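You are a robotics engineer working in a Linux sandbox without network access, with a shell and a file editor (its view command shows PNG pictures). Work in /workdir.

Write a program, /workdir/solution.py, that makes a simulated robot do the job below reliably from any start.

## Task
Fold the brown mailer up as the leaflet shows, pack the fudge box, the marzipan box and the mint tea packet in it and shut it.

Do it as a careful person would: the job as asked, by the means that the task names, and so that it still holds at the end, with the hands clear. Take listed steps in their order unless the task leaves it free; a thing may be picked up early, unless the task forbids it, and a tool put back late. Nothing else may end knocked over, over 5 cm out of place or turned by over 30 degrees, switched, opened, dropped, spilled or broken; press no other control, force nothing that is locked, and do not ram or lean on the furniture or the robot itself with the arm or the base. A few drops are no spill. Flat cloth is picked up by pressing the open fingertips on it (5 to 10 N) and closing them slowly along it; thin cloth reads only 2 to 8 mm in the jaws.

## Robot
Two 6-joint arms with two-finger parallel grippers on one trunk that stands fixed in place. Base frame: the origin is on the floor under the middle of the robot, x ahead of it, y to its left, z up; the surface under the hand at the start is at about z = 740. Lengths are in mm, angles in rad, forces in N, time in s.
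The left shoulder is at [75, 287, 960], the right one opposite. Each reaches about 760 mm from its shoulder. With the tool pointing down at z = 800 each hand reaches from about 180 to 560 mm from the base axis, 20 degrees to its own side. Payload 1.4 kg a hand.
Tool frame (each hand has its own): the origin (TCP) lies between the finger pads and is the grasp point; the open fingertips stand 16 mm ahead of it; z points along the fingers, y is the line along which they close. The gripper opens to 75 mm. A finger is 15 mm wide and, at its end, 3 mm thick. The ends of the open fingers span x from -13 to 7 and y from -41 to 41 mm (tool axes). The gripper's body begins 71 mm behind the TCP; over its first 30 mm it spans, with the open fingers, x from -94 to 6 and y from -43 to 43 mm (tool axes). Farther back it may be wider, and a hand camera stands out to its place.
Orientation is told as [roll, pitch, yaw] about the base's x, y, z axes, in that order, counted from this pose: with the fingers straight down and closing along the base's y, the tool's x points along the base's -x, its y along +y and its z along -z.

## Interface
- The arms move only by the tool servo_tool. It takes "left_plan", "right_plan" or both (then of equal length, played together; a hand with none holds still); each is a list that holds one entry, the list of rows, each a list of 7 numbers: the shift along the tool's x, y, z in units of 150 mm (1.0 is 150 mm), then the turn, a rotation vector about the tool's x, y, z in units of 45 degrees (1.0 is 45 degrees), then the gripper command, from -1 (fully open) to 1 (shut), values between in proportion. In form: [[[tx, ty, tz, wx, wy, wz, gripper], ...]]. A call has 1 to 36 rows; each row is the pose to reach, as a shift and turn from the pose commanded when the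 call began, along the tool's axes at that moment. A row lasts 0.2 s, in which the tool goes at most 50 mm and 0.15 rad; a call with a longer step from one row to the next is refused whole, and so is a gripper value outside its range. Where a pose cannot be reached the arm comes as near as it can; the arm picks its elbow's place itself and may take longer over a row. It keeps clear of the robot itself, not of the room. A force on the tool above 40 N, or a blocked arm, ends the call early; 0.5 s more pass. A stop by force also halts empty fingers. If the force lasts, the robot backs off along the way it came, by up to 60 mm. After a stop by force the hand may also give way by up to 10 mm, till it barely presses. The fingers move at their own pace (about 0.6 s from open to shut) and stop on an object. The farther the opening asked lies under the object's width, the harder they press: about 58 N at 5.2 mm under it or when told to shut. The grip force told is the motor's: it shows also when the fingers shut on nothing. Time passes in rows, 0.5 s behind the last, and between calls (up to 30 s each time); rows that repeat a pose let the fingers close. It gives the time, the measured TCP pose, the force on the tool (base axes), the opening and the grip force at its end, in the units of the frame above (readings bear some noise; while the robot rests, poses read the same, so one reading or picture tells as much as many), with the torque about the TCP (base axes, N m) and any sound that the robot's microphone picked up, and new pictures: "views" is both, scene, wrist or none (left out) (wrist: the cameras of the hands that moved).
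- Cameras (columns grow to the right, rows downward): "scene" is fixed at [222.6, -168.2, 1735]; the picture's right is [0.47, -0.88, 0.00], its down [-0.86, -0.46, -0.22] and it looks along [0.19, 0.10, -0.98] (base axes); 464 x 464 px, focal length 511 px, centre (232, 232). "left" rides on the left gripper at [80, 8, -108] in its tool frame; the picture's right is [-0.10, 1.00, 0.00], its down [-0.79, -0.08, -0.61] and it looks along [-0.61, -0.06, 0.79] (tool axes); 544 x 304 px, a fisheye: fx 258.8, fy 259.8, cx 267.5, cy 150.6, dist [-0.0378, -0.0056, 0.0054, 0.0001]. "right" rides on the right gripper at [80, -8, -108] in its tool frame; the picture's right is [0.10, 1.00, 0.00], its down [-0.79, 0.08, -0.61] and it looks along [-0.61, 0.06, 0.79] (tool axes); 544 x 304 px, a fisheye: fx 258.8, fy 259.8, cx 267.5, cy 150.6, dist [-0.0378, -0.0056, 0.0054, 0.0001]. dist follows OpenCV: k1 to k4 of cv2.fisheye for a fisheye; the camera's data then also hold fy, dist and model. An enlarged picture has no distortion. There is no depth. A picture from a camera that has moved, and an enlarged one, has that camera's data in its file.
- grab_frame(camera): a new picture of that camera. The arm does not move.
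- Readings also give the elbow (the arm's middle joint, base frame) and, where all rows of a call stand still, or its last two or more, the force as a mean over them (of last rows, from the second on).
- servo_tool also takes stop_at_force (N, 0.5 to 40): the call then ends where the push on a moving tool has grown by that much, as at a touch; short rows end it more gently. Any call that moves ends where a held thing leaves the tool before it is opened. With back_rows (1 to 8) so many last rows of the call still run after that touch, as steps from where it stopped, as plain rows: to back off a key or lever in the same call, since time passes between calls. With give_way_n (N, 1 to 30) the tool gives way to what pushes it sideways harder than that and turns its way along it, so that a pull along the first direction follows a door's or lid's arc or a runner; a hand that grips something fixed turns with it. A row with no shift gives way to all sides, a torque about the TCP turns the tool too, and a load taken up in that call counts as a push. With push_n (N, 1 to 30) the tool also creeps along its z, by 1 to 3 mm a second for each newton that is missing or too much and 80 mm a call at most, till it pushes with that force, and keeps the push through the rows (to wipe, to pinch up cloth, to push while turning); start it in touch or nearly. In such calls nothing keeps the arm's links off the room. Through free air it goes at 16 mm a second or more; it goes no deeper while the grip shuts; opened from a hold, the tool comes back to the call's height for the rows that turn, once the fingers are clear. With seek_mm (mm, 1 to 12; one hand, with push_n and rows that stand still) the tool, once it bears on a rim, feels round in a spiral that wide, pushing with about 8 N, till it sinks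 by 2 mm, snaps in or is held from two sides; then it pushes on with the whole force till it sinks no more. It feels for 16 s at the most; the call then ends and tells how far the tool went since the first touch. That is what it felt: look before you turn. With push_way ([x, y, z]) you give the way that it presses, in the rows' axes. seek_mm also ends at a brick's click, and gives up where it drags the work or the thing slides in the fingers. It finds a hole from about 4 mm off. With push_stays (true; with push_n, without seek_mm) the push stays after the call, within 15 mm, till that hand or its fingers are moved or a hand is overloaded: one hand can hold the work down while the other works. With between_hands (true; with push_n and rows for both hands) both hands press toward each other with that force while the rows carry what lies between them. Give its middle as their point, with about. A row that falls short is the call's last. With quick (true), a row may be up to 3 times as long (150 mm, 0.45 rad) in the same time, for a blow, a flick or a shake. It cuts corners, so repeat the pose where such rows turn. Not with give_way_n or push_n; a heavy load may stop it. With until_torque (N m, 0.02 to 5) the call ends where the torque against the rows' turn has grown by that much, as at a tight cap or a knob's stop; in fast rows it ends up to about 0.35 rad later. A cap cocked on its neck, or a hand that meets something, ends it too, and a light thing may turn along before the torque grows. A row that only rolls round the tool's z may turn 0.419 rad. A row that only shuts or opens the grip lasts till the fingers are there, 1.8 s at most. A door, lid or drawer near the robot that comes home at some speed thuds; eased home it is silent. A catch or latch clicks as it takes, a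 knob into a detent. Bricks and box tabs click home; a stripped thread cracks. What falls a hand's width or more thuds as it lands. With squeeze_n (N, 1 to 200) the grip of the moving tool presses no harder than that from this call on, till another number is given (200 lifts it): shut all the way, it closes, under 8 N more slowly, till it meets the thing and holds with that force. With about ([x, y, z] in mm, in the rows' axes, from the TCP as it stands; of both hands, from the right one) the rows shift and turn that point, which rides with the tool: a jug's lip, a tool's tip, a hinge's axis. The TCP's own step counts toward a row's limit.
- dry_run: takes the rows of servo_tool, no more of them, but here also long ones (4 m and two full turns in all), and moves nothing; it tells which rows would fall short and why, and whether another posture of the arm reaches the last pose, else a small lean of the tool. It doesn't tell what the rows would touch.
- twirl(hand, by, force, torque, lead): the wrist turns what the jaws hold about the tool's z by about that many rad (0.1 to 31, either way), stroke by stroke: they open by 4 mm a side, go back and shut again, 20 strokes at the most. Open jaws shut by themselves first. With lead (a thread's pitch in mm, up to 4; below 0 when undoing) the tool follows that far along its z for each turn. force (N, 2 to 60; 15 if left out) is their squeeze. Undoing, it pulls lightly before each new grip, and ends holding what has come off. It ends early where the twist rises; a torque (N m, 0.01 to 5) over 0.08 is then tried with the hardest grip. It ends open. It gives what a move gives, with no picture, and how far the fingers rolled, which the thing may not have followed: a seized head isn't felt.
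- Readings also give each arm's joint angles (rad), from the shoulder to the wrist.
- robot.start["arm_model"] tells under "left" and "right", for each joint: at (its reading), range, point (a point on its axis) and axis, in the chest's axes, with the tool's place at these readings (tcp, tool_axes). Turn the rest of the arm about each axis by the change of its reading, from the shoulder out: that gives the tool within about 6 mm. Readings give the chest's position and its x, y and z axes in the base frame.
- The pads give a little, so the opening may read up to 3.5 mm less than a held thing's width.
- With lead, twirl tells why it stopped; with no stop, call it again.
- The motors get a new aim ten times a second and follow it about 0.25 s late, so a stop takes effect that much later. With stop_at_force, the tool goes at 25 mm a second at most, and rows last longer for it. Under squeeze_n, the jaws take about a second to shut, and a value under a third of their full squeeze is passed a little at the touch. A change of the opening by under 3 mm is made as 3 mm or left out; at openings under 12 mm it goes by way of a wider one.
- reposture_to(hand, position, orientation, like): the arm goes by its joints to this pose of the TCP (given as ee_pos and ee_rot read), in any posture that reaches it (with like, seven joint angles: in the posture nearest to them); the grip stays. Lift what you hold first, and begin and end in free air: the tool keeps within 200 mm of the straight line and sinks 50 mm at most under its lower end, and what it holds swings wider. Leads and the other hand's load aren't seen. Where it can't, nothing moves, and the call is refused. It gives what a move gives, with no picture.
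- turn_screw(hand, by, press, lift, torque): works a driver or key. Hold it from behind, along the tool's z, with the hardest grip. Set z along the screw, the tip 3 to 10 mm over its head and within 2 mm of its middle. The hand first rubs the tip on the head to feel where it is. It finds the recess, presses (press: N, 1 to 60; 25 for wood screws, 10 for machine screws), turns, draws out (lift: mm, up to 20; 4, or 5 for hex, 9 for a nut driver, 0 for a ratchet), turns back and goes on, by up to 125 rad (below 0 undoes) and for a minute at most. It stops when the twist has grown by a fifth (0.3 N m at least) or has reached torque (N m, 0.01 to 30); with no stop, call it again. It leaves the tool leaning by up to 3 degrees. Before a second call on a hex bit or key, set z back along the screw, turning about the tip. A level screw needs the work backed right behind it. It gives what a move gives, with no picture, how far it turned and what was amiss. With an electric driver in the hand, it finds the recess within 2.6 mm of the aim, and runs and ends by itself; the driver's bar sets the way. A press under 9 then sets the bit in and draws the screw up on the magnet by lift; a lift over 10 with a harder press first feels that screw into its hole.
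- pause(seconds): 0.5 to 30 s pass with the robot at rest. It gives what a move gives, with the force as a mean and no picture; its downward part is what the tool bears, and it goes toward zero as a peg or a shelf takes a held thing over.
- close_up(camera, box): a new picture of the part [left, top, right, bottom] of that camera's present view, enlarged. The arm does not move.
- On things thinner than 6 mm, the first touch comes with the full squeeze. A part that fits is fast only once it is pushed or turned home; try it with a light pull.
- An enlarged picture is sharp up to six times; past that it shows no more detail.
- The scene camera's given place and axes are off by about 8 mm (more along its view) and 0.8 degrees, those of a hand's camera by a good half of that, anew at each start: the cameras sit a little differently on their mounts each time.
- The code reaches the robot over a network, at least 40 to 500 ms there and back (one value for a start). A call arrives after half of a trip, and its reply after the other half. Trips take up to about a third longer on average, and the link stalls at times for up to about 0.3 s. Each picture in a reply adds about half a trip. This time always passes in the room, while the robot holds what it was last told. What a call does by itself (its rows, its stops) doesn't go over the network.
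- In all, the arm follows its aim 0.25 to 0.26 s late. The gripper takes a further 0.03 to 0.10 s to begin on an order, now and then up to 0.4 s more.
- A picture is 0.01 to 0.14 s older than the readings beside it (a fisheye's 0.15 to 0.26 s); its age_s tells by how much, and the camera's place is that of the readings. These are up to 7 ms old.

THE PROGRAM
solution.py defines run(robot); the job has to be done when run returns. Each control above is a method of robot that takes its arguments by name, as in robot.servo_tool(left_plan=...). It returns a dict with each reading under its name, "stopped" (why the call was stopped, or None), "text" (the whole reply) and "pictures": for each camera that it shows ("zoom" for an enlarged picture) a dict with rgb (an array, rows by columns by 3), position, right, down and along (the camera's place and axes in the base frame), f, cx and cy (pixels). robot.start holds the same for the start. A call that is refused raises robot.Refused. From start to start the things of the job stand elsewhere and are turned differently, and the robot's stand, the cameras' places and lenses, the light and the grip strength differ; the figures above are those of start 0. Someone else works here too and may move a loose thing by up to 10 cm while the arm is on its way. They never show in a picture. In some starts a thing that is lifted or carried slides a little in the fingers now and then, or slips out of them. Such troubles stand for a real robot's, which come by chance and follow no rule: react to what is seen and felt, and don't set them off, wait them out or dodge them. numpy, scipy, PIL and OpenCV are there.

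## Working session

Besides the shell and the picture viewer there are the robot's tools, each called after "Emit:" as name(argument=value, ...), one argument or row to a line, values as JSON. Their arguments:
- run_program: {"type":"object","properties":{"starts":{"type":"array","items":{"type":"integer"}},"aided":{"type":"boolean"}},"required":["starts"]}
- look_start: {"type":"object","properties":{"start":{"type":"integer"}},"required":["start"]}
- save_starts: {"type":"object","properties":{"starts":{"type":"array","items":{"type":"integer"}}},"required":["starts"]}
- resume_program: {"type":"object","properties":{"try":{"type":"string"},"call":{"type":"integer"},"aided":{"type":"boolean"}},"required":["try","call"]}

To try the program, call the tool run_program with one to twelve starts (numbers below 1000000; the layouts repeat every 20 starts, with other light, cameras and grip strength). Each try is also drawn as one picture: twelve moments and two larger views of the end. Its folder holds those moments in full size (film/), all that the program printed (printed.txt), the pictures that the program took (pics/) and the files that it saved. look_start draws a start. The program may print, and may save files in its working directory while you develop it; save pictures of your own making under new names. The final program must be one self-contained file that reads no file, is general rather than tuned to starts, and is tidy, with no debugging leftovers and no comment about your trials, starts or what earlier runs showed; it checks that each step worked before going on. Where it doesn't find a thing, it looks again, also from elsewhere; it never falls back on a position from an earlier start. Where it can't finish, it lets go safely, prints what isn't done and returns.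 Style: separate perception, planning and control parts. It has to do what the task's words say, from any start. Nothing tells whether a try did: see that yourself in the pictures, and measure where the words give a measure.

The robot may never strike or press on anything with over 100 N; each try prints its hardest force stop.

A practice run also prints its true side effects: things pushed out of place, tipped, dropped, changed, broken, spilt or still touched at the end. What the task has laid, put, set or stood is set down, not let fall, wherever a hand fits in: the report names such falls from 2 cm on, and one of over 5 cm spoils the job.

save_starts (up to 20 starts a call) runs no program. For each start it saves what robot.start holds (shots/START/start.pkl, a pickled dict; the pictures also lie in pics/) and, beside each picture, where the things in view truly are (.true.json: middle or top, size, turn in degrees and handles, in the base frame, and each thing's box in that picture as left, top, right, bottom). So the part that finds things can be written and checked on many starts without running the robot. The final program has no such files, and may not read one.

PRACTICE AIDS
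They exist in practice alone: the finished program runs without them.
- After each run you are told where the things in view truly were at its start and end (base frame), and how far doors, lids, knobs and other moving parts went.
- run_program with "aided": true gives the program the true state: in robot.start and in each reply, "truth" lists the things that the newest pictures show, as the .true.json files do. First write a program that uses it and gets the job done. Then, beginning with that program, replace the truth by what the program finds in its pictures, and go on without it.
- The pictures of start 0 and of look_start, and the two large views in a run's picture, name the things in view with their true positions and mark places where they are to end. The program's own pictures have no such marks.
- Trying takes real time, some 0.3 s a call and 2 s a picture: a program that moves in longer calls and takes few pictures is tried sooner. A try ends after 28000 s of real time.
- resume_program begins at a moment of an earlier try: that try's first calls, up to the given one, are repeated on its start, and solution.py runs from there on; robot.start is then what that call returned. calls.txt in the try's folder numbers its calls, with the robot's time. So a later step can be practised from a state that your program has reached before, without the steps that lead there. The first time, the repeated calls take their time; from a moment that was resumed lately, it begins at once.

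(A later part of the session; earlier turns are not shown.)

```bash
cd /workdir; cat dev/exp.py dev/plan.py dev/e1.py dev/lib.py mk.sh lg tmp/v.py
```

```text
import pickle,glob,traceback,time
np.set_printoptions(precision=1,suppress=True,linewidth=200)
LOG=open('log.txt','w')
def log(*a): print(*a,file=LOG); LOG.flush()
def tname(n):
    n=n.replace('brown mailer ','').replace('outer wall','outer').replace('inner wall','inner').replace('wall top','top').replace('lid wing','wing').replace('tuck flap','flap').replace(' wall','')
    return n
def abbr(n): return n.replace('left ','L').replace('right ','R').replace('front ear','fe').replace('back ear','be').replace('outer','out').replace('inner','in')
class Dev(Control):
    def __init__(s,robot):
        Control.__init__(s,robot); s.ang={}; s.rec=[]; s.states=[]; s.tbox=None; s.items={}; s.truth(robot.start); s.box=s.tbox
        if robot.start['clock']>0.5:
            best=None
            for f in sorted(glob.glob('/workdir/runs/*/state2.pkl'))[::-1][:80]:
                for st in pickle.load(open(f,'rb')):
                    d=abs(st['clock']-robot.start['clock'])*3+sum(np.abs(vec(*robot.start[h+'_ee_pos'])-st[h]).sum() for h in SIDE)
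                    if best is None or d<best[0]: best=(d,st,f)
            if best:
                log('resume',round(best[0],1),best[2][14:18])
                if best[0]<3:
                    st=best[1]; s.aim=dict(st['aim']); s.opening=dict(st['opening']); s.box=st['box']; s.ang={**st['ang'],**s.ang}; s.items={**st['items'],**s.items}
                    if s.tbox is None: s.tbox=st['tbox']
    def truth(s,r):
        o=[]
        for t in r.get('truth',[]):
            if t['name']=='brown mailer':
                s.tbox=on_table(*t['centre'][:2],t['yaw']+90); o.append('M%s%.0f t%s'%(vec(*t['centre']),t['yaw']+90,t['tilt']))
            elif 'now' in t and 'mailer' in t['name']:
                n=tname(t['name']); old=s.ang.get(n,0); s.ang[n]=t['now']
                if abs(t['now']-old)>1.5: o.append('%s=%.0f'%(abbr(n),t['now']))
            elif t['name'] in('fudge box','marzipan box','mint tea packet'): s.items[t['name'].split()[0]]=t
        return ' '.join(sorted(o))
    def save(s):
        r=s.reading; s.states.append(dict(clock=r['clock'],left=vec(*r['left_ee_pos']),right=vec(*r['right_ee_pos']),aim=dict(s.aim),opening=dict(s.opening),box=s.box,tbox=s.tbox,ang=dict(s.ang),items=dict(s.items)))
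        pickle.dump(s.states,open('state2.pkl','wb'))
    def tip(s,h,p=(0,0,16)): return apply(inverse(s.box)@s.measured(h),p)
    def note(s,hands,tag=''):
        r=s.reading; s.rec.append(r); t='#%.1f %s '%(r['clock'],tag); Q=s.box[:3,:3].T
        for h in hands: t+='%s%s r%.0f F%s w%.0f/%.0f '%(h[0].upper(),s.tip(h).round(),np.degrees(np.linalg.norm(rotvec_of(inverse(s.aim[h])@s.measured(h)))),(Q@s.force(h)).round(),s.width(h),r[h+'_finger_force'])
        ex={k[:20]:str(v)[:90] for k,v in r.items() if not k.startswith('stopped') and not any(k.endswith(e) for e in ('so far','stopped','text','clock','_pos','_rot','_force','_torque','_width','angles','_elbow','z of','position','axes','truth','pictures','mean force'))}
        log(t,(r['stopped'] or '').replace('the force on the tool passed its ','')[11:48],s.truth(r),ex or ''); s.save()
    def call(s,rows,**o):
        ok=Control.call(s,rows,**o); s.note(rows)
        if any('out of reach' in k for k in s.reading): raise RuntimeError('short')
        if 'passed its limit' in (s.reading['stopped'] or ''): raise RuntimeError('force')
        return ok
    def go(s,h,keys,side=None,**o):
        o.setdefault('views','wrist')
        return s.move({h:[k.on_side(side or h).moved(s.box) for k in keys]},**o)
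    def pause(s,t): s.reading=s.robot.pause(seconds=t); s.note([])
    def look(s,views='both'):
        s.move({h:[Key(s.aim[h],s.opening[h])] for h in SIDE},hold=0,views=views); s.box=s.tbox
    def park(s,*hs,**o):
        s.move({h:[Key(shift(0,0,max(0,900-s.aim[h][2,3]))@s.aim[h],s.opening[h]),Key(pose(rotation(UP*0.4*SIDE[h])@FINGERS_DOWN,(280,400*SIDE[h],1000)),75)] for h in hs},step=45,free=True,**o)
def run(robot):
    b=Dev(robot)
    try: main(b)
    except Exception: log(traceback.format_exc()[-250:])
    pickle.dump((robot.start,b.rec),open('rec.pkl','wb'))

def ear_grip(width,wall,ear,spin,depth=25,u=88,**load):
    t=tool_pose(vec(u,EAR_V+depth,CARD/2),vec(-sin(spin),-cos(spin),0),-UP)
    return Key(folded('left back ear',{'back':wall,'left back ear':ear})@t,width,**load)
PRESS=lambda n,m=0: dict(force=(0,0,-n),at=(59,75,1.5),moment=(0,-m,0))
class Pinch:
    def __init__(s,crease,outward,closing,toward,length):
        s.H=vec(*crease,CARD); s.D=vec(*outward,0); s.closing=vec(*closing,0); s.toward=vec(*toward,0); s.L=length; s.ax=np.cross(s.D,UP)
    def key(s,width,out,up=0,roll=0,lean=0,a=0,b=0,drag=0):
        t=tool_pose(s.H+s.D*out,-(UP*cos(lean)+s.toward*sin(lean)),s.closing)
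        if lean>=3: t=t@shift(-6 if t[2,0]<0 else 7,0,0)
        t=shift(UP*up)@turn(s.ax,roll,s.H)@t
        return Key(t,width,-(a+b)*UP-drag*s.D,s.H,-b*s.L/1000*s.ax)
def pinch(b,h,P,top,lk,N=25,hold=15,gap=6):
    L=P.L; s0=L+gap-37.5; w=L+4; s1=L-w/2
    b.go(h,[P.key(75,s0,60,-2.5)]); b.go(h,[P.key(75,s0,10,-2.5)],step=20)
    b.go(h,[P.key(75,s0,0,-2.5),P.key(75,s0,-3,-2.5,a=14,b=6)],step=5)
    b.go(h,[P.key(w,s1,-3,-2.5,a=20,b=4,drag=6)],hold=2)
    K=lambda t,w:P.key(w,s1,-3,t-2.5,lk*max(0,t-8),a=N,b=-min(3,t/5))
    b.go(h,[K(4,w),K(8,w-3),K(12,w-3),K(16,w-6)],step=6)
    b.go(h,[K(t,w-9) for t in np.arange(20,top+1,5)],step=6,hold=hold)
    b.go(h,[P.key(75,s1,8,top-7,lk*(top-13)),P.key(75,s1,15,top-17,lk*(top-23))])
EARP=Pinch((92,EAR_V),(0,1),(0,1),(-1,0),54)
def held(b,h,name,ang0,side=None):
    t=inverse(b.box)@b.measured(h)
    if (side or h)=='right': t=MIRROR@t@MIRROR
    t=inverse(folded(name,ang0))@t
    return lambda ang,width=0,**load: Key(folded(name,ang)@t,width,**load)
def finger_cloud(width):
    zs=np.arange(16,-58,-2.); P=[]
    for z in zs:
        x0=np.interp(-z,[-16,17,38,57],[-7,-38,-55,-95]); th=np.interp(-z,[-16,17,38,60],[2.5,7,14,24])
        for x in np.linspace(x0,6,int((6-x0)/3)+2):
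            P+=[(x,s*(width/2+y),z) for s in (1,-1) for y in (0,th)]
    return np.array(P)
def inside(name,P):
    o=PANELS[name].outline; e=np.roll(o,-1,0)-o; e/=np.linalg.norm(e,axis=1)[:,None]
    d=P[:,None,:2]-o
    return (e[:,0]*d[...,1]-e[:,1]*d[...,0]).min(1)
def attitude(yaw=0,near=0,out=0):
    """Fingers down, turned by yaw, then leaning towards the robot and to the left."""
    up=unit(vec(-np.tan(np.radians(near)),np.tan(np.radians(out)),1)); ax=np.cross(UP,up)
    return (rotation(unit(ax)*np.arccos(up[2])) if up[2]<1 else np.eye(3))@rotation(UP*np.radians(yaw))@FINGERS_DOWN
def push(name,angles,spot,R,width=0,gap=0,point=(0,0,16),**load):
    F=folded(name,angles); t=pose(R,apply(F,(*spot,0))-R@vec(*point))
    P=apply(inverse(F)@t,finger_cloud(width)); m=inside(name,P)>0
    return Key(shift(-F[:3,2]*((P[m,2].max() if m.any() else 0)+gap))@t,width,**load)
def ear_path(which,ang,top=155):
    n='left %s ear'%which; out=[]
    for a in (-15,0,25,50,75,100,120,140,top):
        A={**ang,n:a}
        if which=='front': k=push(n,A,(-96,EAR_V+34),attitude(-80,0,30))
        else: k=push(n,A,(93,EAR_V+np.interp(a,[0,90],[44,34])),attitude(np.interp(a,[40,120],[-15,-75]),np.interp(a,[0,50,75,150],[10,42,42,30]),np.interp(a,[50,120],[45,30])))
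        out.append((k,A))
    return out
def chain_path(ang):
    out=[]
    for o,t,i,near,lean,w in ((20,8,7,10,45,0),(32,13,11,15,40,0),(45,18,15,20,30,0),(58,23,20,28,20,20),(70,28,25,30,10,55),(82,34,30,32,0,58),(90,42,38,32,0,58),(87,55,50,32,0,56),(87,70,65,32,0,45),(90,80,80,32,0,25)):
        A={**ang,'left outer':o,'left top':t,'left inner':i}
        R=attitude(0,near,lean); out.append((Key(pose(R,apply(folded('left inner',A),(-5,INNER_V+38,0))-R@vec(4,-w/2-(2.5 if o+t+i<170 else 1),16)),w),A))
    return out
def slide(b,h,goal,N=12):
    K=lambda z,**l: Key(tool_pose(vec(0,0,z),-UP,Y),75,**l)
    b.go(h,[K(70)]); b.go(h,[K(12)],step=20); b.go(h,[K(3),K(2,force=(0,0,-N))],step=5)
    t=inverse(b.box)@b.measured(h); d=goal[:3,3]-b.box[:3,3]; f=unit(d)*N*.5
    b.move({h:[Key(blend(b.box,goal,s)@t,75,f-N*UP) for s in (0.05,1)]},step=12,views='wrist')
    b.box=goal; b.go(h,[K(3),K(70)]); b.box=b.tbox
def side_grip(b,h,sp):
    E=lambda w,a,d=25,up=0: ear_grip(w,0,a,sp,d,90).moved(shift(0,0,up))
    b.go(h,[E(46,42,up=60).moved(shift(0,35,0)),E(46,42,up=8).moved(shift(0,40,0))])
    b.go(h,[E(46,42,up=7)],step=12)
    b.go(h,[E(30,42,up=3),E(15,42,28),E(0,42,30)],hold=3); b.box=b.tbox
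def fold_back_ear(b,h,sp=-15):
    n='left back ear'
    pinch(b,h,EARP,40,0.8); b.box=b.tbox; side_grip(b,h,sp)
    H=held(b,h,n,{n:42}); K=lambda a,N,M,w=0: H({n:a},w,force=(0,0,-N),at=(90,EAR_V,0),moment=(M,0,0))
    b.go(h,[K(60,5,.03),K(90,8,.06),K(120,8,.1),K(140,8,.12)],hold=25)
    b.go(h,[K(110,6,.04),K(84,3,0)]); b.go(h,[K(84,0,0,30),K(84,0,0,30).moved(shift(0,0,70))]); b.box=b.tbox
def raise_back(b,h,away=8,near=44,N=14):
    n='left back ear'; t0=b.ang.get('back',0); a=b.ang[h+' back ear']; end=min(92,t0+away+near)
    def E(w,back=0):
        k=ear_grip(w,t0,a,t0+away,depth=32,u=92); k.t=k.t@shift(0,0,-back); return k
    b.go(h,[E(30,90),E(30,50)],views='none'); b.go(h,[E(30)],step=12,views='none'); b.go(h,[E(0)],hold=4); b.box=b.tbox
    H=held(b,h,n,{'back':t0,n:a}); K=lambda t,N,M,w=0,at=(59,80,1.5): H({'back':t,n:88},w,force=(0,0,-N),at=at,moment=(0,-M,0))
    M=lambda t:min(.55,.012*(t-t0))
    b.go(h,[K(t0,10,0)]+[K(t,N,M(t)) for t in np.arange(t0+15,end-5,15)]+[K(end,N,M(end))],hold=2)
    def free():
        r=.62*(end-12); b.go(h,[K((end+r)/2,10,.2),K(r,5,0)],views='none'); k=K(r,0,0,30); b.go(h,[k,k,Key(k.t@shift(0,0,-60),30)]); b.box=b.tbox
    return K,free,end
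FRONTP=Pinch((-BASE_U,50),(-1,0),(1,0),(0,1),62)
def front_grip(width,wall,spin,depth=30,v=50,**load):
    t=tool_pose(vec(-BASE_U-depth,v,CARD/2),vec(cos(spin),-sin(spin),0),UP)
    return Key(folded('front',{'front':wall})@t,width,**load)
def press_key(u,v,z,N=0,out=28,near=0,w=60):
    R=attitude(-90,near,out); return Key(pose(R,vec(u,v,CARD+z)-R@vec(6,0,16)),w,force=(0,0,-N),at=(u,v,CARD))
def press(b,h,u,v,N=25,**k):
    b.go(h,[press_key(u,v+30,120,**k),press_key(u,v,25,**k)],views='none',step=40,free=True)
    for z in (-2,-6,-10):
        b.go(h,[press_key(u,v,z,4,**k)],step=6,views='none')
        if b.force(h)[2]>9: break
    z=b.tip(h,(6,0,16))[2]-CARD-0.12*(N-b.force(h)[2])
    b.go(h,[press_key(u,v,z,N,**k)],step=4,views='none')
def unpress(b,h,u,v,**k): b.go(h,[press_key(u,v,5,**k),press_key(u,v+10,50,**k),press_key(u,v+60,130,**k)],views='none')
def stroke_key(name,A,edge,R,depth,width,push=0,T=0,outer=1,corner=None):
    """Pad of the outer finger against a panel's edge or face."""
    F=folded(name,A); E=apply(F,(*edge,0)); along=F[:3,:3]@PANELS[name].outward; n=F[:3,2]
    tip=E+depth*(R[:,2] if R[:,2]@n<0 else -along)
    cx=(6 if R[2,0]<0 else -7) if corner is None else corner
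    return Key(pose(R,tip-R@vec(cx,outer*width/2,16)),width,force=-push*along+T*n,at=tip)
def lift_edge(b,h,name,edge,R,w,push,outer=1):
    D=PANELS[name].outward; K=lambda o,z,f=(0,0,0): Key(stroke_key(name,{},edge,R,0,w,outer=outer).moved(shift(D*o+UP*z)).t,w,force=f,at=(*edge,0))
    b.go(h,[K(30,120),K(9,30)],step=40); b.go(h,[K(9,10),K(9,-1,-4*UP)],step=5)
    k=K(0,0); pt=apply(inverse(k.t),(*edge,0)); m=lambda: b.tip(h,pt*vec(1,SIDE[h],1))*vec(1,SIDE[h],1)
    z0=m()[2]+0.12*(b.force(h)[2]-3)
    b.go(h,[K(3,z0,-5*UP),K(0,z0,-push*D-7*UP)],step=6)
    off=D*((m()-vec(*edge,0))@D)+z0*UP; log('offset',off); return shift(off)
def ear_stroke():
    n='left back ear'; out=[]
    for a,lean,d,p,T in ((0,9,0,11,0),(4,9,0,11,.5),(8,9,0,11,1),(12,10,0,11,1),(16,12,0,11,1),(20,15,0,11,1.5),(25,20,0,10,1.5),(30,25,0,9,1.5),(37,30,3,6,2),(45,33,10,3,2),(55,33,15,1,2),(70,28,16,0,2),(90,22,16,0,2.5),(110,18,16,0,3),(130,15,16,0,3),(148,15,16,0,3.5)):
        out.append(stroke_key(n,{n:a},(86,144),attitude(np.interp(a,[10,45],[12,0]),10,lean),d,40,p,T))
    return out
def ear_sweep(a0):
    n='left back ear'; out=[]; d0=(54*sin(a0)-3)/cos(30)
    for a,lean,d,p,T in ((a0,30,d0,0,0),(a0+5,30,d0,3,.5),(37,32,d0,4,1.5),(50,33,d0,3,2),(62,30,14,1,2),(75,26,15,0,2),(90,22,16,0,2.5),(110,18,16,0,3),(130,15,16,0,3),(148,15,16,0,3.5)):
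        out.append(stroke_key(n,{n:a},(86,144),attitude(0,10,lean),d,40,p,T))
    return out
def front_sweep(a0,v=60):
    out=[]; d0=62*sin(a0)-4
    for a,near,d,p,T in ((a0,10,d0,0,0),(a0+5,10,d0,4,1),(40,12,d0,5,2.5),(52,12,d0,4,3),(65,12,15,2,3.5),(78,10,15,0,4.5),(92,5,15,0,5),(110,0,15,0,6),(130,0,15,0,7),(150,0,15,0,8)):
        out.append(stroke_key('front',{'front':a},(FRONT_EDGE_U,v),attitude(-90,near,np.interp(a,[30,90],[15,28])),d,32,p,T,outer=-1))
    return out
def wall_grip(width,wall,v=25,depth=28,spin=28,**load):
    t=tool_pose(vec(-BASE_U-depth,v,CARD/2),vec(cos(spin),-sin(spin),0),UP)
    return Key(folded('front',{'front':wall})@t,width,**load)
def hold_front(b,h,N=25,du=0):
    a=b.ang['front']; up=lambda k,d: Key(k.t@shift(0,0,-d),k.width)
    b.go(h,[up(wall_grip(36,a),130),up(wall_grip(36,a),55)],step=40,views='none'); b.go(h,[wall_grip(36,a)],step=15,views='none'); b.go(h,[wall_grip(0,a)],hold=4); b.box=b.tbox
    H=held(b,h,'front',{'front':a}); b.box=b.box@shift(du,0,0); b.go(h,[H({'front':a}).moved(shift(0,0,4)),H({'front':85},force=(0,0,-N),at=(-59,25,0))],step=5,hold=2); b.box=b.tbox
    return lambda: b.go(h,[H({'front':a}),H({'front':a},36),H({'front':a},36),up(H({'front':a},36),60),up(H({'front':a},36),130)],views='none')
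def front_ear_path(top=138):
    n='left front ear'; out=[]
    for a in (-18,0,25,50,75,100,115,128,top):
        A={'front':85,n:a}; k=push(n,A,(-86,EAR_V+46),attitude(-90,0,np.interp(a,[25,120],[20,42]))); k.force=folded(n,A)[:3,2]*np.interp(a,[0,150],[0,4]); out.append(k)
    return out
def down(b,h): return list(b.aim[h][:3,:3].T@-UP)
def back_stroke(b,h,away=6,near=46,N=18):
    n='left back ear'; a=b.ang[h+' back ear']; t0=b.ang.get('back',0); end=min(93,t0+away+near)
    def E(w,back=0):
        k=ear_grip(w,t0,a,min(t0+away,44),depth=33,u=78+t0*.15); k.t=k.t@shift(0,0,-back); return k
    b.go(h,[E(30,90),E(30,50)],views='none'); b.go(h,[E(30)],step=12,views='none'); b.go(h,[E(0)],hold=4); b.box=b.tbox
    H=held(b,h,n,{'back':t0,n:a})
    K=lambda t,up=0,w=0,N=3: H({'back':t,n:88},w,force=(0,0,-N),at=(59,85,0),moment=(0,-.009*(t-t0),0)).moved(shift(0,0,up))
    if t0<30: b.go(h,[K(t,6) for t in np.linspace(t0,36,3)])
    t1=max(t0,36); b.go(h,[K(t1+3,0,N=N)],step=4)
    b.go(h,[K(t,N=N) for t in np.linspace(t1+6,end,5)],step=4,hold=2,push_n=N,push_way=down(b,h)); b.pause(5)
    return K,end
def back_free(b,h,K,end):
    r=.62*(end-12)+8; k=K(r,1,30); b.go(h,[K((r+end)/2,N=10),K(r,1),k,k,k,Key(k.t@shift(0,0,-60),30)]); b.box=b.tbox
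def fold_front(b,h):
    o=OTHER[h]; b.park(o)
    pinch(b,h,Pinch((-BASE_U,35),(-1,0),(1,0),(0,1),62),48,0.6,N=20); b.box=b.tbox
    K=front_sweep(b.ang['front'],45); hk=dict(w=36,out=22,near=5)
< truncated lines 223-240 >
...s='none'); b.go(h,[K(t) for t in np.linspace(a,6,4)],step=10); b.go(h,[K(6).moved(shift(0,0,130))],free=True)
def take_front(b,h,top=143,v=35,spin=20):
    t=b.ang['back']; G=lambda tilt,a,w,back=0,M=0: Key(tipped(tilt)@wall_grip(w,a,v,32,spin).t@shift(0,0,-back),w)
    b.go(h,[G(t,0,45,130),G(t,0,45,60)],free=True,views='none'); b.go(h,[G(t,0,45)],step=15,views='none'); b.go(h,[G(t,0,0)],hold=4)
    def K(tilt,a,M,N=None):
        k=G(tilt,a,0); k.at=apply(tipped(tilt),(-59,v,0)); k.force=-UP*(M/0.118 if N is None else N); k.moment=Y*M; return k
    b.go(h,[K(t*.66,25,.2),K(t*.33,48,.35),K(3,72,.5)],step=15)
    near=shift(300-b.box[0,3],0,0); far=shift(365-b.box[0,3],0,0)
    b.go(h,[K(2,100,.6),K(2,118,.7).moved(near),K(0,130,.75).moved(near),K(0,top,.85).moved(near)],hold=28)
    b.go(h,[K(1,120,.5).moved(near),K(2,105,.3).moved(far),K(1,86,0,0).moved(far)]); b.box=b.tbox
    k=Key(inverse(b.box)@b.measured(h),36); b.go(h,[k,k,Key(k.t@shift(0,0,-70),36)],free=True); b.box=b.tbox
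def hold_back(b,h,near=40,N=24):
    n='left back ear'; a=b.ang[h+' back ear']; t0=b.ang['back']
    def E(w,back=0):
        k=ear_grip(w,t0,a,44,depth=33,u=87); k.t=k.t@shift(0,0,-back); return k
    b.go(h,[E(30,90),E(30,50)],views='none',free=True); b.go(h,[E(30)],step=12,views='none'); b.go(h,[E(0)],hold=4); b.box=b.tbox
    H=held(b,h,n,{'back':t0,n:a}); pad=vec(-4,0,5); top=44+near
    def K(t,N,M):
        p=apply(H({'back':t,n:90}).t,pad); R=H({'back':min(t,top),n:90}).t[:3,:3]
        return Key(pose(R,p-R@pad),0,force=(0,0,-N),at=p,moment=(0,-M,0))
    b.go(h,[K(t0+5,8,.05),K(65,14,.1),K(top,18,.1)],step=6)
    b.go(h,[K(90,N,0)],squeeze_n=22,hold=3); b.go(h,[K(90,N,0)],squeeze_n=200,hold=3); b.box=b.tbox
def tilt_holder(b,h,deg):
    s=SIDE[h]; M=b.box@turn(X,-s*deg,(0,s*BASE_V,0))@inverse(b.box)
    return Key(M@b.aim[h],0)
def under_key(v,z,lean=40,u=0,w=0):
    R=attitude(0,5,lean); return Key(pose(R,vec(u,v,z)-R@TIP),w)
def leaning(near,out): return rotation(-X*np.radians(out))@rotation(-Y*np.radians(near))@FINGERS_DOWN
def roll_key(v,z,out,w,near=30,push=0,u=0):
    R=leaning(near,out); return Key(pose(R,vec(u,v,z)-R@vec(0,w/2,16)),w,force=(0,-push,0),at=(u,v,z))
ROLL=[(212,22,50,0,8,0),(196,48,48,0,12,1),(182,60,48,15,20,2),(160,55,48,42,28,3),(132,50,48,55,30,5),(112,47,48,55,30,7),(95,46,48,55,30,10),
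      (95,45,35,52,30,10),(95,42,20,50,30,8),(95,36,8,46,30,5),(95,30,0,38,30,2),(95,27,0,26,30,0),(95,27,0,0,30,0)]
def straddle_key(z,out,w,near=30,u=0,v=96,extra=1.5):
    R=leaning(near,out); A=vec(u,v,z); B=A-R[:,1]*w; r=(B-vec(0,88,66))[1:]; d=np.hypot(*r); fold=np.degrees(np.arctan2(-r[0],r[1]))%360
    FB=(280+1.2*fold)/max(d,20)*vec(0,-cos(fold),-sin(fold)); Mout=np.cross(B-vec(0,93,0),FB)[0]
    at=A if out>3 else vec(u,v,62); FA=vec(0,-max(0,(480-Mout)/at[2]+extra),0)
    return Key(pose(R,A-R@vec(0,w/2,16)),w,force=FA+FB,at=at,moment=np.cross(B-at,FB)/1000)
def roll_path():
    return [roll_key(*r) for r in ((212,22,50,0,8,0,30),(196,48,48,0,12,1,30),(182,62,48,15,20,2,25),(160,62,48,46,28,3,15),(135,56,48,60,32,4,10),(114,52,48,60,34,5,8))]+\
      [straddle_key(*r) for r in ((48,48,58,36,8),(50,35,46,38,10),(52,18,35,41,12),(48,6,29,44,14),(36,0,25,47,18),(22,0,23,47,22))]
def clamp_key(z,N=0,w=0,f=0):
    k=roll_key(90,z,0,0,47,0,22); k.width=w; k.force=vec(0,-f,-N); k.at=vec(-45,90,67); return k
def roll(b,h,K):
    o=OTHER[h]
    b.go(h,[roll_key(260,120,50,0,8,0,30),roll_key(245,22,50,0,8,0,30)],free=True,views='none')
    b.go(o,[K(0,9)])
    R=roll_path()
    b.go(h,R[:1],step=12)
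    b.go(o,[K(4,0,.9)])
    b.go(h,R[1:6],step=12)
    b.go(h,R[6:10],step=10); b.go(h,R[10:],step=10)
    b.go(h,[clamp_key(22,w=16,f=5),clamp_key(22,f=3)],hold=5)
    b.go(h,[clamp_key(22)],hold=3,squeeze_n=12)
    for z,N in ((16,8),(13,16),(12,22),(11,27),(9,30)):
        b.go(h,[clamp_key(z,N)],step=4,hold=2)
        if 'heard' in b.reading: break
    b.go(h,[clamp_key(17)],squeeze_n=200,hold=3); b.box=b.tbox
def let_go(b,h,w=30,back=90):
    t=b.measured(h); b.move({h:[Key(t,0),Key(t,w),Key(t,w),Key(t@shift(0,0,-back),w)]},free=True)
def second_roll(b,h):
    o=OTHER[h]; H=held(b,o,'base',{})
    roll(b,h,lambda f=0,t=0,m=0: Key(turn(X,-t,(0,BASE_V,0))@H({}).t,0,force=(0,-f,-18),at=(10,85,0),moment=(m,0,0)))
def first_roll(b,h):
    o=OTHER[h]; n='left back ear'
    H=held(b,o,n,{'back':92.3,n:89}); K=lambda f=0,t=0,m=0: Key(turn(X,-t,(0,BASE_V,0))@H({'back':86,n:89}).t,0,force=(0,-f,-20),at=(59,85,0),moment=(m,-.6,0))
    roll(b,h,K)
def item_grip(lean,back,z=7):
    return tool_pose(vec(-back,0,z),vec(sin(lean),0,-cos(lean)),Y,(0,0,12))
def pack(b,h,name,v,lean=18,back=18):
    it=b.items[name]; W=it['size'][1]; a=b.arms[h]; G=item_grip(lean,back)
    I=max((on_table(*it['centre'][:2],it['yaw']+k) for k in (0,180)),key=lambda I:a.room(I@G)); log(name,'room',a.room(I@G))
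    up=lambda t,d: shift(0,0,d)@t
    b.move({h:[Key(up(b.aim[h],max(0,920-b.aim[h][2,3])),75),Key(up(I@G,170),75),Key(up(I@G,40),W+24)]},step=45,free=True,views='wrist')
    b.move({h:[Key(up(I@G,2),W+24)]},step=12); b.move({h:[Key(up(I@G,2),0)]},hold=5,squeeze_n=10,views='wrist')
    P=b.box@shift(2,v,CARD)@G
    b.move({h:[Key(up(I@G,110),0),Key(up(shift(*(b.box[:3,:3]@vec(-40,SIDE[h]*200-v,0)))@P,110),0),Key(up(shift(*(b.box[:3,0]*-25))@P,110),0),Key(up(P,50),0)]},step=40,views='wrist')
    b.move({h:[Key(up(P,1),0)]},step=12,views='wrist'); b.move({h:[Key(up(P,1),W+6)]},hold=2)
    b.move({h:[Key(P@shift(0,0,-110),W+6)]},squeeze_n=200,free=True,views='wrist'); log(b.items[name]['centre'],apply(inverse(b.box),b.items[name]['centre']),b.items[name]['yaw']+90-yaw_of(b.box))
def side_hold_key(w,back=0,N=0,u=5,z=36):
    R=leaning(47,0); return Key(pose(R,vec(u,89.7,z+back)-R@TIP),w,force=(0,0,-N),at=(u,90,60))
def hold_side(b,h,goal=None,N=18):
    b.go(h,[side_hold_key(40,130),side_hold_key(40,55)],free=True,views='none',step=40); b.go(h,[side_hold_key(40)],step=15,views='none'); b.go(h,[side_hold_key(0)],hold=4); b.box=b.tbox
    H=held(b,h,'base',{})
    if goal is not None: b.box=goal; b.go(h,[H({})],step=15); b.box=b.tbox; H=held(b,h,'base',{})
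    b.go(h,[H({},force=(0,0,-N),at=(-5,90,60))]); b.box=b.tbox
TRAY={'back':90}
def flap_grip(w,lid,flap,back=0,spin=40,v=35,depth=27,M=0,F=0):
    A={**TRAY,'lid':lid,'flap':flap}; t=folded('flap',A)@tool_pose(vec(FLAP_U+depth,v,1.5),vec(-cos(spin),-sin(spin),0),-UP)
    L=folded('lid',A); return Key(t@shift(0,0,-back),w,force=-L[:3,2]*F,at=apply(L,(FLAP_U,v,1.5)),moment=(0,-M,0))
def fold_flap(b,h):
    l=b.ang.get('lid',0); f=b.ang.get('flap',0)
    b.go(h,[flap_grip(40,l,f,110),flap_grip(40,l,f,50)],free=True,views='none',step=40); b.go(h,[flap_grip(40,l,f)],step=15,views='none'); b.go(h,[flap_grip(0,l,f)],hold=4)
    K=lambda l,f,M,F: flap_grip(0,l,f,M=M,F=F)
    b.go(h,[K(-8,30,.3,4),K(-18,70,.4,6),K(-30,100,.5,7)],hold=25)
    b.go(h,[K(-10,75,.2,1),K(12,54,0,-2)]); let_go(b,h,36,70); b.box=b.tbox
def vee_key(name,A,spot,R,w,M=0,gap=0):
    """Tip of the front finger on a panel's outer face."""
    F=folded(name,A); P=apply(F,(*spot,-gap)); cx=6 if R[2,0]<0 else -7; s=1 if R[0,1]<0 else -1
    return Key(pose(R,P-R@vec(cx,s*w/2,16)),w,force=F[:3,2]*M,at=P)
def flap_squeeze(f0,l=0):
    R=attitude(-90,0,15); K=lambda f,w,F,**k: vee_key('flap',{**TRAY,'lid':l,'flap':f},(FLAP_U+40,25),R,w,F,**k)
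    out=[K(f0,50,0,gap=40),K(f0,50,0,gap=3),K(90,48,6),K(105,46,9),K(120,41,10),K(135,34,8),K(150,26,5),K(160,10,0),K(160,0,0)]
    for k in out[2:4]: k.force=k.force+vec(2,0,0)
    return out
def wing_sweep(l=0,lean=58):
    R=attitude(90,0,lean); K=lambda a,w,F,dl=0,**k: vee_key('left wing',{**TRAY,'lid':l+dl,'left wing':a},(178,WING_V+40),R,w,F,**k)
    return [K(0,50,0,gap=25),K(0,50,0,gap=5),K(25,52,5,9),K(55,56,6,12),K(80,58,5,8),K(100,54,5,3),K(118,46,5),K(135,36,4),K(150,26,2),K(160,13,0)]
def corner_key(lid,w,near,N=0,deep=0,flap=104,v=20):
    A={**TRAY,'lid':lid,'flap':flap}; R=attitude(-90,near,20); C=apply(folded('lid',A),(FLAP_U,v,0))
    return Key(pose(R,C-R@vec(6,0,16-deep)),w,force=(0,0,-N),at=C)
def fold_wing(b,h):
    K=wing_sweep(b.ang.get('lid',0))
    b.go(h,[K[0].moved(shift(0,60,130)),K[0].moved(shift(0,40,0)),K[0]],free=True,views='none')
    b.go(h,K[1:4],step=12); b.go(h,K[4:6],step=12); b.go(h,K[6:8],step=12); b.go(h,K[8:9],step=12); b.go(h,K[9:],step=12,hold=25)
    b.go(h,[K[7],K[5],K[5].moved(shift(0,50,10))]); b.box=b.tbox
def lid_press(lid,N,w=60,s=85,near=0,v=10):
    R=attitude(-90,near,20); P=apply(folded('lid',{**TRAY,'lid':lid}),(LID_U+s,v,0))
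    return Key(pose(R,P-R@vec(6,w/2,16)),w,force=(0,0,-N),at=P)

def flap_tip(lid,flap,w,near,N=0,gap=0,b=38,v=15):
    k=vee_key('flap',{**TRAY,'lid':lid,'flap':flap},(FLAP_U+b,v),attitude(-90,near,18),w,gap=gap); k.force=-UP*N; return k
def corner(lid,flap,N=4,a=42,b=38,v=15,dw=0):
    A={**TRAY,'lid':lid,'flap':flap}; c=apply(folded('lid',A),(FLAP_U-a,v,0))-apply(folded('flap',A),(FLAP_U+b,v,0))
    k=flap_tip(lid,flap,np.linalg.norm(c)+dw,np.degrees(np.arctan2(c[2],c[0])),N,0,b,v); k.at=k.at+c/2; return k
def tuck(b,h):
    l,f=b.ang['lid'],b.ang['flap']; T=flap_tip
    b.go(h,[T(l,f,60,8,gap=15).moved(shift(0,0,50)),T(l,f,60,8,gap=12)],free=True)
    for k in (T(l+2,f+4,64,8,3),T(12,f+12,66,5,4),T(30,f+16,68,0,4),corner(46,f+18),corner(50,88),corner(53,98),corner(56,106),corner(61,107),corner(67,107)): b.go(h,[k],step=8); log('w',round(k.width))
def backstop(gap=0,F=0,up=0,z=36):
    R=attitude(0,0,22); return Key(pose(R,vec(BASE_U+1.5+gap,0,z+up)-R@vec(6,0,16)),75,force=(-F,0,0),at=(60,0,z))
def flap_push(lid,flap,f0,near=20,b=40,v=0,gap=0,Ml=None):
    A={**TRAY,'lid':lid,'flap':flap}; F=folded('flap',A); P=apply(F,(FLAP_U+b,v,-gap)); R=attitude(-90,near,25)
    Mf=min(11.5*max(flap-f0,0),200+3.3*flap); Ml=min(14*max(lid,0),200+3.3*lid) if Ml is None else Ml
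    arms=[P-apply(folded('lid',A),(FLAP_U,v,1.5)),P-vec(BASE_U,v,64.5)]
    fu,fz=np.linalg.solve([[-r[2],r[0]] for r in arms],[Mf,Ml])
    return Key(pose(R,P-R@vec(6,2.5*(lid+flap>110),16)),0,force=(fu,0,fz),at=P)
def main(b):
    b.look(); h='left'; o='right'; l,f=b.ang['lid'],b.ang['flap']
    P=lambda l,a,**k: flap_push(l,a,f,near=np.interp(l,[25,50],[8,20]),**k)
    b.go(h,[P(l,f,gap=15).moved(shift(0,0,50)),P(l,f,gap=12)],free=True)
    b.go(h,[P(l+2,f+4),P(12,f+16),P(30,f+22),P(46,f+24)],step=10); b.box=b.tbox
    b.go(o,[backstop(40,up=120).moved(shift(0,120,0)),backstop(25,up=60),backstop(8)],free=True); b.go(o,[backstop(0,2)],step=6)
    for k in (P(50,90),P(53,100),P(55,108),P(60,108),P(67,106)):
        b.move({h:[k.moved(b.box)],o:[backstop(0,k.force[0]-1).on_side(o).moved(b.box)]},step=8,views='wrist'); log(k.at.round(),b.tip(h,(6,2.5,16)).round())
    k=P(67,106,gap=12); k.force*=0
    b.move({h:[k.moved(b.box)],o:[backstop(10).on_side(o).moved(b.box)]},step=8,views='wrist')
    b.go(o,[backstop(25,up=70)]); b.park(o); b.box=b.tbox
    b.go(h,[k.moved(shift(-10,0,60)),lid_press(60,0,0).moved(shift(0,0,15))])
    for l,N in ((70,5),(80,8),(89,10),(90,16)): b.go(h,[lid_press(l,N,0)],step=5,hold=3)
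    b.go(h,[lid_press(88,0,0),lid_press(88,0,0).moved(shift(0,0,60))],step=10); b.look(); b.pause(20); b.look()
import sys,glob,pickle,os
for f in sorted(glob.glob('/workdir/src/*.py')): exec(compile(open(f).read(),f,'exec'),globals())
np.set_printoptions(precision=2,suppress=True,linewidth=200)
START=pickle.load(open('/workdir/shots/5/start.pkl','rb'))
ARMS={h:Arm(START,h) for h in SIDE}
exec(compile(open('/workdir/dev/plan.py').read(),'plan.py','exec'),globals())
def margin(h,keys,box,side=None):
    m=9
    for k in keys:
        k=k.on_side(side or h).moved(box); a=ARMS[h]
        m=min(m,a.solve(k.t)[1],a.solve(a.loaded(k.t,k.force,k.at,k.moment))[1])
        P=apply(k.t,hand_corners(k.width)); pts=a.forward(a.solve(k.t)[0])[1]
        P=np.vstack([P,pts[3:5]]); r=np.r_[np.zeros(len(P)-2),59,49]
        g=np.hypot(np.maximum(P[:,0]-TRUNK_FRONT,0),np.maximum(P[:,2]-TRUNK_TOP,0))-r
        if g.min()<5: m=min(m,-0.99)
    return m
def rmap(jobs,xs=range(280,401,20),ys=(-60,0,60,120),rs=(-20,0,20)):
    print('x\\y,rot',*['%d,%d'%(y,r) for r in rs for y in ys])
    for x in xs: print(x,*[('| ' if y==ys[0] else '')+'%3d'%np.clip(100*min(margin(j[0],j[1],on_table(x,y,r),*j[2:]) for j in jobs),-99,99) for r in rs for y in ys])
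def low(keys): return [int(apply(k.t,hand_corners(k.width))[hand_corners(0)[:,2]<10,2].min()) for k in keys]
def box_cloud(lo,hi):
    g=np.stack(np.meshgrid(*[np.linspace(a,b,int((b-a)/6)+2) for a,b in zip(lo,hi)]),-1).reshape(-1,3)
    return g[((g==lo)|(g==hi)).any(1)]
BODY=np.vstack([box_cloud((-100,-45,-110),(6,45,-71)),box_cloud((70,-28,-142),(100,28,-108)),box_cloud((-80,-35,-200),(-8,35,-110))])
def clear(k,ang,lim=12):
    P=apply(k.t,np.vstack([finger_cloud(k.width),BODY])); o={'table':P[:,2].min()}
    for n in PANELS:
        Q=apply(inverse(folded(n,ang)),P); o[n]=np.hypot(np.maximum(-inside(n,Q),0),np.maximum(abs(Q[:,2]-1.5)-1.5,0)).min()
    return {n.replace('left ','L').replace('right ','R'):int(d) for n,d in o.items() if d<lim}
from scipy.spatial import cKDTree
def gap(k1,k2):
    P,Q=[apply(k.t,np.vstack([finger_cloud(k.width),BODY])) for k in (k1,k2)]
    return int(cKDTree(P).query(Q)[0].min())
cat src/*.py dev/exp.py dev/plan.py dev/e1.py > solution.py
#!/bin/bash
d=$(ls -d /workdir/runs/${1}* | tail -1); python3 - $d ${2:-220} <<'P'
import sys,re
d=sys.argv[1]; t=open(d+'/log.txt').read()
calls={}
try:
    for l in open(d+'/calls.txt'):
        w=l.split()
        if len(w)>3 and w[0].isdigit(): calls.setdefault(w[1],w[0])
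except Exception: pass
t=re.sub(r' +',' ',t.replace('\n',' ')).replace('[ ','[').replace(' ]',']').replace('. ',' ').replace('.]',']').replace('-0 ','0 ')
for l in t.split('#'):
    m=re.match(r'(\d+\.\d) ',l)
    if m:
        c=min(calls,key=lambda k:abs(float(k)-float(m[1]))) if calls else None
        l=(calls[c] if c else m[1])+l[m.end()-1:]
    if l.strip(): print(l[:int(sys.argv[2])].rstrip())
P
import sys,glob,pickle,numpy as np,cv2
# v.py [run] cams scale cols idx...   (film = last film frame)
a=sys.argv[1:]; d=sorted(glob.glob('/workdir/runs/'+(a[0] if a[0]!='-' else '')+'*'))[-1]; sc=float(a[2]); cols=int(a[3])
ims=[]
for c in a[1].split(','):
    fs=sorted(glob.glob(d+'/film/*.png')) if c=='film' else sorted(glob.glob(d+'/pics/*_'+c+'.png'))
    for i in (a[4:] or ['-1']):
        if -len(fs)<=int(i)<len(fs):
            im=cv2.imread(fs[int(i)]); im=im[:,120:520] if c=='film' else im
            cv2.putText(im,fs[int(i)].split('/')[-1][:-4],(3,14),0,.5,(0,255,255)); ims.append(cv2.resize(im,None,fx=sc,fy=sc,interpolation=cv2.INTER_AREA if sc<1 else cv2.INTER_CUBIC))
rows=[ims[i:i+cols] for i in range(0,len(ims),cols)]
W=max(sum(i.shape[1] for i in r) for r in rows); out=[]
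for r in rows:
    H=max(i.shape[0] for i in r); o=np.zeros((H,W,3),np.uint8); x=0
    for i in r: o[:i.shape[0],x:x+i.shape[1]]=i; x+=i.shape[1]
    out.append(o)
cv2.imwrite('/workdir/tmp/a.png',np.vstack(out))
```

```bash
cd /workdir; sed -n 155,182p dev/plan.py; ./lg 082 200; python3 tmp/v.py 082 left,right 0.8 3 -6 -5 -4 -3 -2 -1; ls runs/082*/ runs/082*/pics
```

```text
    b.go(h,[K(t,N=N) for t in np.linspace(t1+6,end,5)],step=4,hold=2,push_n=N,push_way=down(b,h)); b.pause(5)
    return K,end
def back_free(b,h,K,end):
    r=.62*(end-12)+8; k=K(r,1,30); b.go(h,[K((r+end)/2,N=10),K(r,1),k,k,k,Key(k.t@shift(0,0,-60),30)]); b.box=b.tbox
def fold_front(b,h):
    o=OTHER[h]; b.park(o)
    pinch(b,h,Pinch((-BASE_U,35),(-1,0),(1,0),(0,1),62),48,0.6,N=20); b.box=b.tbox
    K=front_sweep(b.ang['front'],45); hk=dict(w=36,out=22,near=5)
    b.go(h,[K[0].moved(shift(-15,20,70))])
    press(b,o,24,42,N=27,**hk)
    b.go(h,[K[0].moved(shift(-15,0,25))],views='none'); b.go(h,[K[0].moved(shift(-14,0,0)),K[0]],step=6)
    for k in K[-3:]: k.force=k.force*1.6
    for i,j in ((1,4),(4,7)): b.go(h,K[i:j],step=10)
    b.go(h,K[7:],step=10,hold=25)
    b.go(h,[K[-3],K[-5],K[-6].moved(shift(-5,0,0)),K[-6].moved(shift(0,40,70))]); unpress(b,o,24,42,**hk); b.box=b.tbox
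def fold_front_ear(b,h):
    o=OTHER[h]; b.park(h)
    free=hold_front(b,o,du=365-b.box[0,3]); K=front_ear_path(); z=K[0].t[:3,2]
    b.go(h,[K[0].moved(shift(-130*z)),K[0]],step=30,views='none')
    b.go(h,K[1:6],step=12); b.go(h,K[6:],step=12,hold=25)
    b.go(h,[K[-3],K[-4].moved(shift(0,10,0)),K[-4].moved(shift(0,40,70))],step=15); free()
def tipped(t): return turn(Y,t,(BASE_U,0,0))
def tip_back(b,h):
    a=b.ang['back']; R=attitude(0,22,0)
    K=lambda t,gap=0: Key(pose(R,apply(folded('back',{'back':t}),(160,40,CARD+gap))-R@vec(0,0,16)),0)
    b.go(h,[K(a,30).moved(shift(-20,0,60)),K(a,15)],free=True,views='none'); b.go(h,[K(t) for t in np.linspace(a,6,4)],step=10); b.go(h,[K(6).moved(shift(0,0,130))],free=True)
def take_front(b,h,top=143,v=35,spin=20):
    t=b.ang['back']; G=lambda tilt,a,w,back=0,M=0: Key(tipped(tilt)@wall_grip(w,a,v,32,spin).t@shift(0,0,-back),w)
resume 0.3 081_
208 L[-109 363 242] r1 F[-1 -1 -2] w75/0 R[-70 -434 244] r1 F[3 -1 1] w75/0 M[372 32 741]-3 t0
209 L[33 -1 207] r2 F[8 -4 2] w0/37 M[373 32 741]-3 t0
210 L[-54 -4 122] r1 F[3 -3 2] w0/36 M[376 31 741]-3 t0 flap=78 lid=49
211 R[73 -2 37] r1 F[1 0 2] w75/0 M[378 30 741]-3 t0 back=91 flap=76
212 R[65 -2 32] r2 F[9 2 -0] w75/0 M[375 32 741]-3 t0 flap=78
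213 L[-50 -4 110] r3 F[-3 1 6] w0/36 R[57 -4 31] r5 F[1 -3 -1] w75/0 M[370 30 742]-3 t0 flap=105 [-54 0 107] [-48 1 108]
214 L[-48 -5 101] r5 F[-8 -2 6] w0/37 R[54 -5 32] r7 F[13 2 2] w75/0 M[368 29 742]-3 t0 flap=115 lid=52 [-51 0 98] [-45 0 99]
215 L[-49 -6 92] r8 F[-10 -1 7] w0/36 R[54 -5 31] r8 F[6 -2 1] w75/0 M[368 29 742]-3 t0 lid=57 [-47 0 92] [-47 0 91]
216 L[-51 -5 84] r9 F[-10 0 7] w0/37 R[54 -4 31] r8 F[13 0 1] w75/0 M[368 30 742]-4 t0 lid=61 [-49 0 82] [-48 1 82]
217 L[-53 -5 72] r10 F[-8 0 5] w0/36 R[54 -4 32] r9 F[15 2 0] w75/0 M[368 30 742]-4 t0 lid=68 [-51 0 69] [-50 1 70]
218 L[-64 -8 71] r1 F[3 -4 -2] w0/37 R[75 -1 35] r1 F[-8 -5 2] w75/0 M[381 29 741]-5 t0 flap=81 lid=47
219 R[92 1 102] r0 F[-6 -2 -1] w75/0 M[382 29 741]-6 t0 flap=67 lid=37
220 R[-74 -434 240] r1 F[0 0 -4] w75/0 M[382 29 741]-6 t0
221 L[-11 1 126] r1 F[-7 4 -2] w0/37 M[463 13 741]-20 t0 lid=32
222 L[-22 7 95] r0 F[0 0 2] w0/37 M[463 13 741]-20 t0
223 L[-29 7 79] r1 F[-1 1 2] w0/37 M[463 13 741]-20 t0
224 L[-32 8 65] r1 F[0 0 3] w0/37 M[463 13 741]-20 t0
225 L[-34 11 59] r1 F[-1 1 2] w0/38 M[463 13 741]-20 t0
226 L[-24 3 128] r1 F[1 1 -3] w0/37 M[463 13 741]-20 t0
227 L[-24 3 128] r0 F[1 0 -3] w0/37 R[-56 -437 241] r1 F[0 0 -1] w75/0 M[463 13 741]-20 t0
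228 M[463 13 741]-20 t0
229 L[-105 -16 130] r1 F[2 0 -1] w0/37 R[-31 -450 242] r1 F[1 0 1] w75/0 M[463 13 741]-20 t0
runs/082_start5/:
calls.txt
film
film.png
log.txt
pics
printed.txt
rec.pkl
solution.py
state2.pkl

runs/082_start5/pics:
263_left.json
263_left.png
263_right.json
263_right.png
263_scene.json
263_scene.png
264_left.json
264_left.png
264_right.json
264_right.png
264_scene.json
264_scene.png
265_left.json
265_left.png
266_left.json
266_left.png
267_right.json
267_right.png
268_right.json
268_right.png
269_left.json
269_left.png
269_right.json
269_right.png
270_left.json
270_left.png
270_right.json
270_right.png
271_left.json
271_left.png
271_right.json
271_right.png
272_left.json
272_left.png
272_right.json
272_right.png
273_left.json
273_left.png
273_right.json
273_right.png
274_left.json
274_left.png
274_right.json
274_right.png
275_right.json
275_right.png
278_left.json
278_left.png
279_left.json
279_left.png
280_left.json
280_left.png
281_left.json
281_left.png
282_left.json
282_left.png
283_left.json
283_left.png
284_left.json
284_left.png
284_right.json
284_right.png
284_scene.json
284_scene.png
286_left.json
286_left.png
286_right.json
286_right.png
286_scene.json
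286_scene.png
```

View /workdir/start0/pics/000_scene.png

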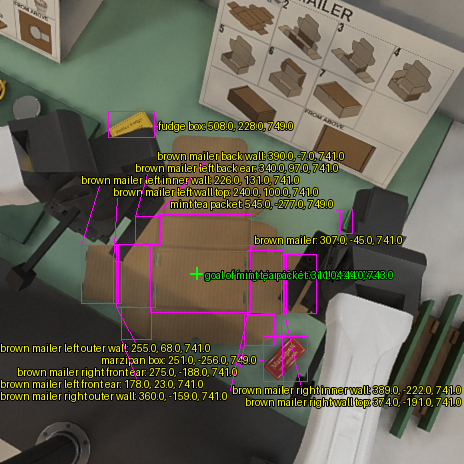

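View /workdir/tmp/a.png

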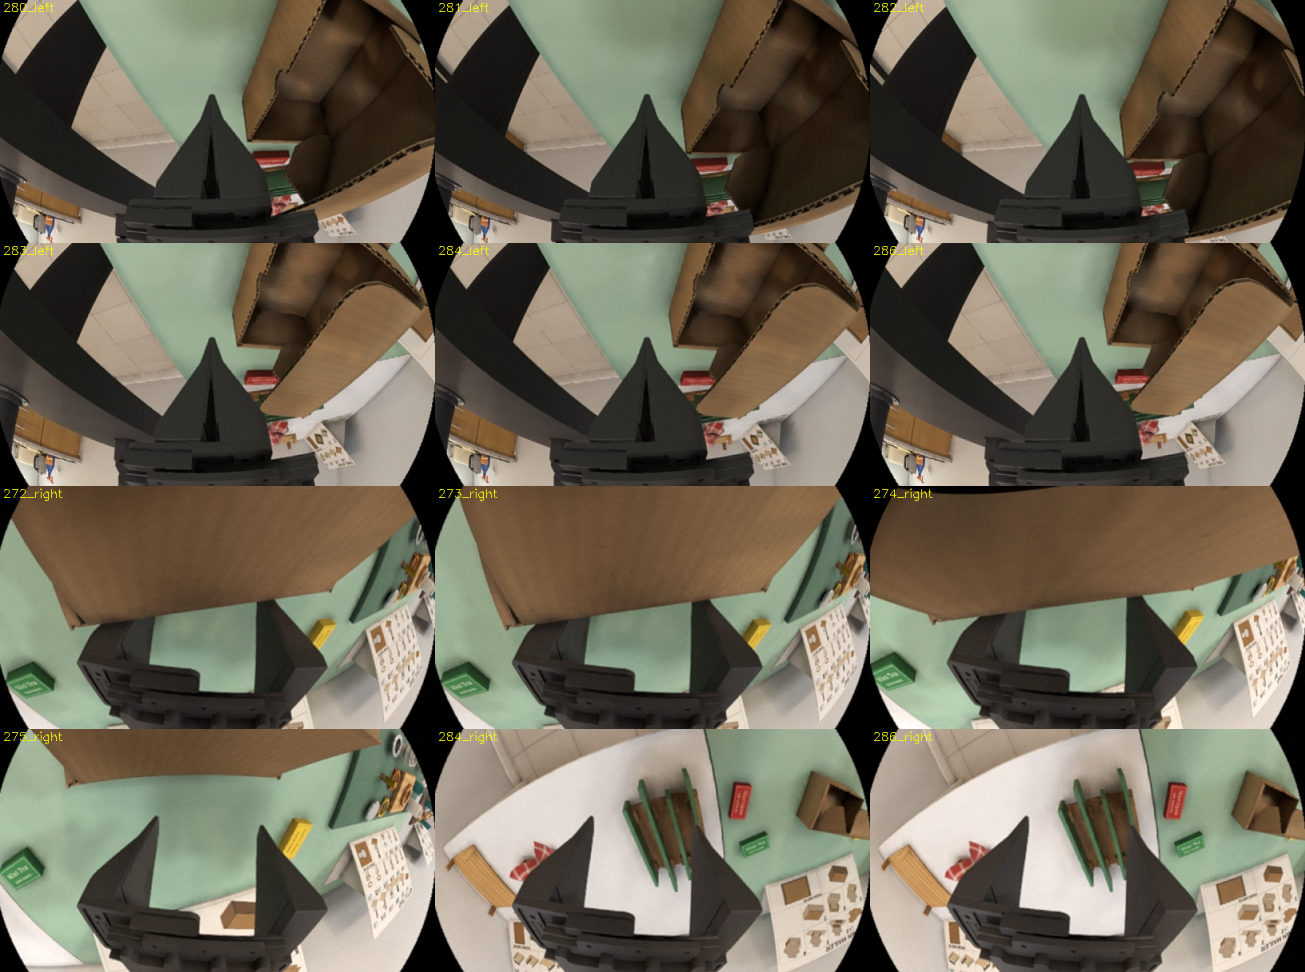

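```bash
cd /workdir; python3 - <<'P'
import cv2,numpy as np
d='runs/082_start5/pics/'
ims=[cv2.imread(d+n+'.png') for n in ('269_left','271_left','273_left','274_left','269_right','273_right')]
cv2.imwrite('tmp/b.png',np.vstack([np.hstack(ims[:2]),np.hstack(ims[2:4]),np.hstack(ims[4:])]))
P
```

```text
(no output)
```

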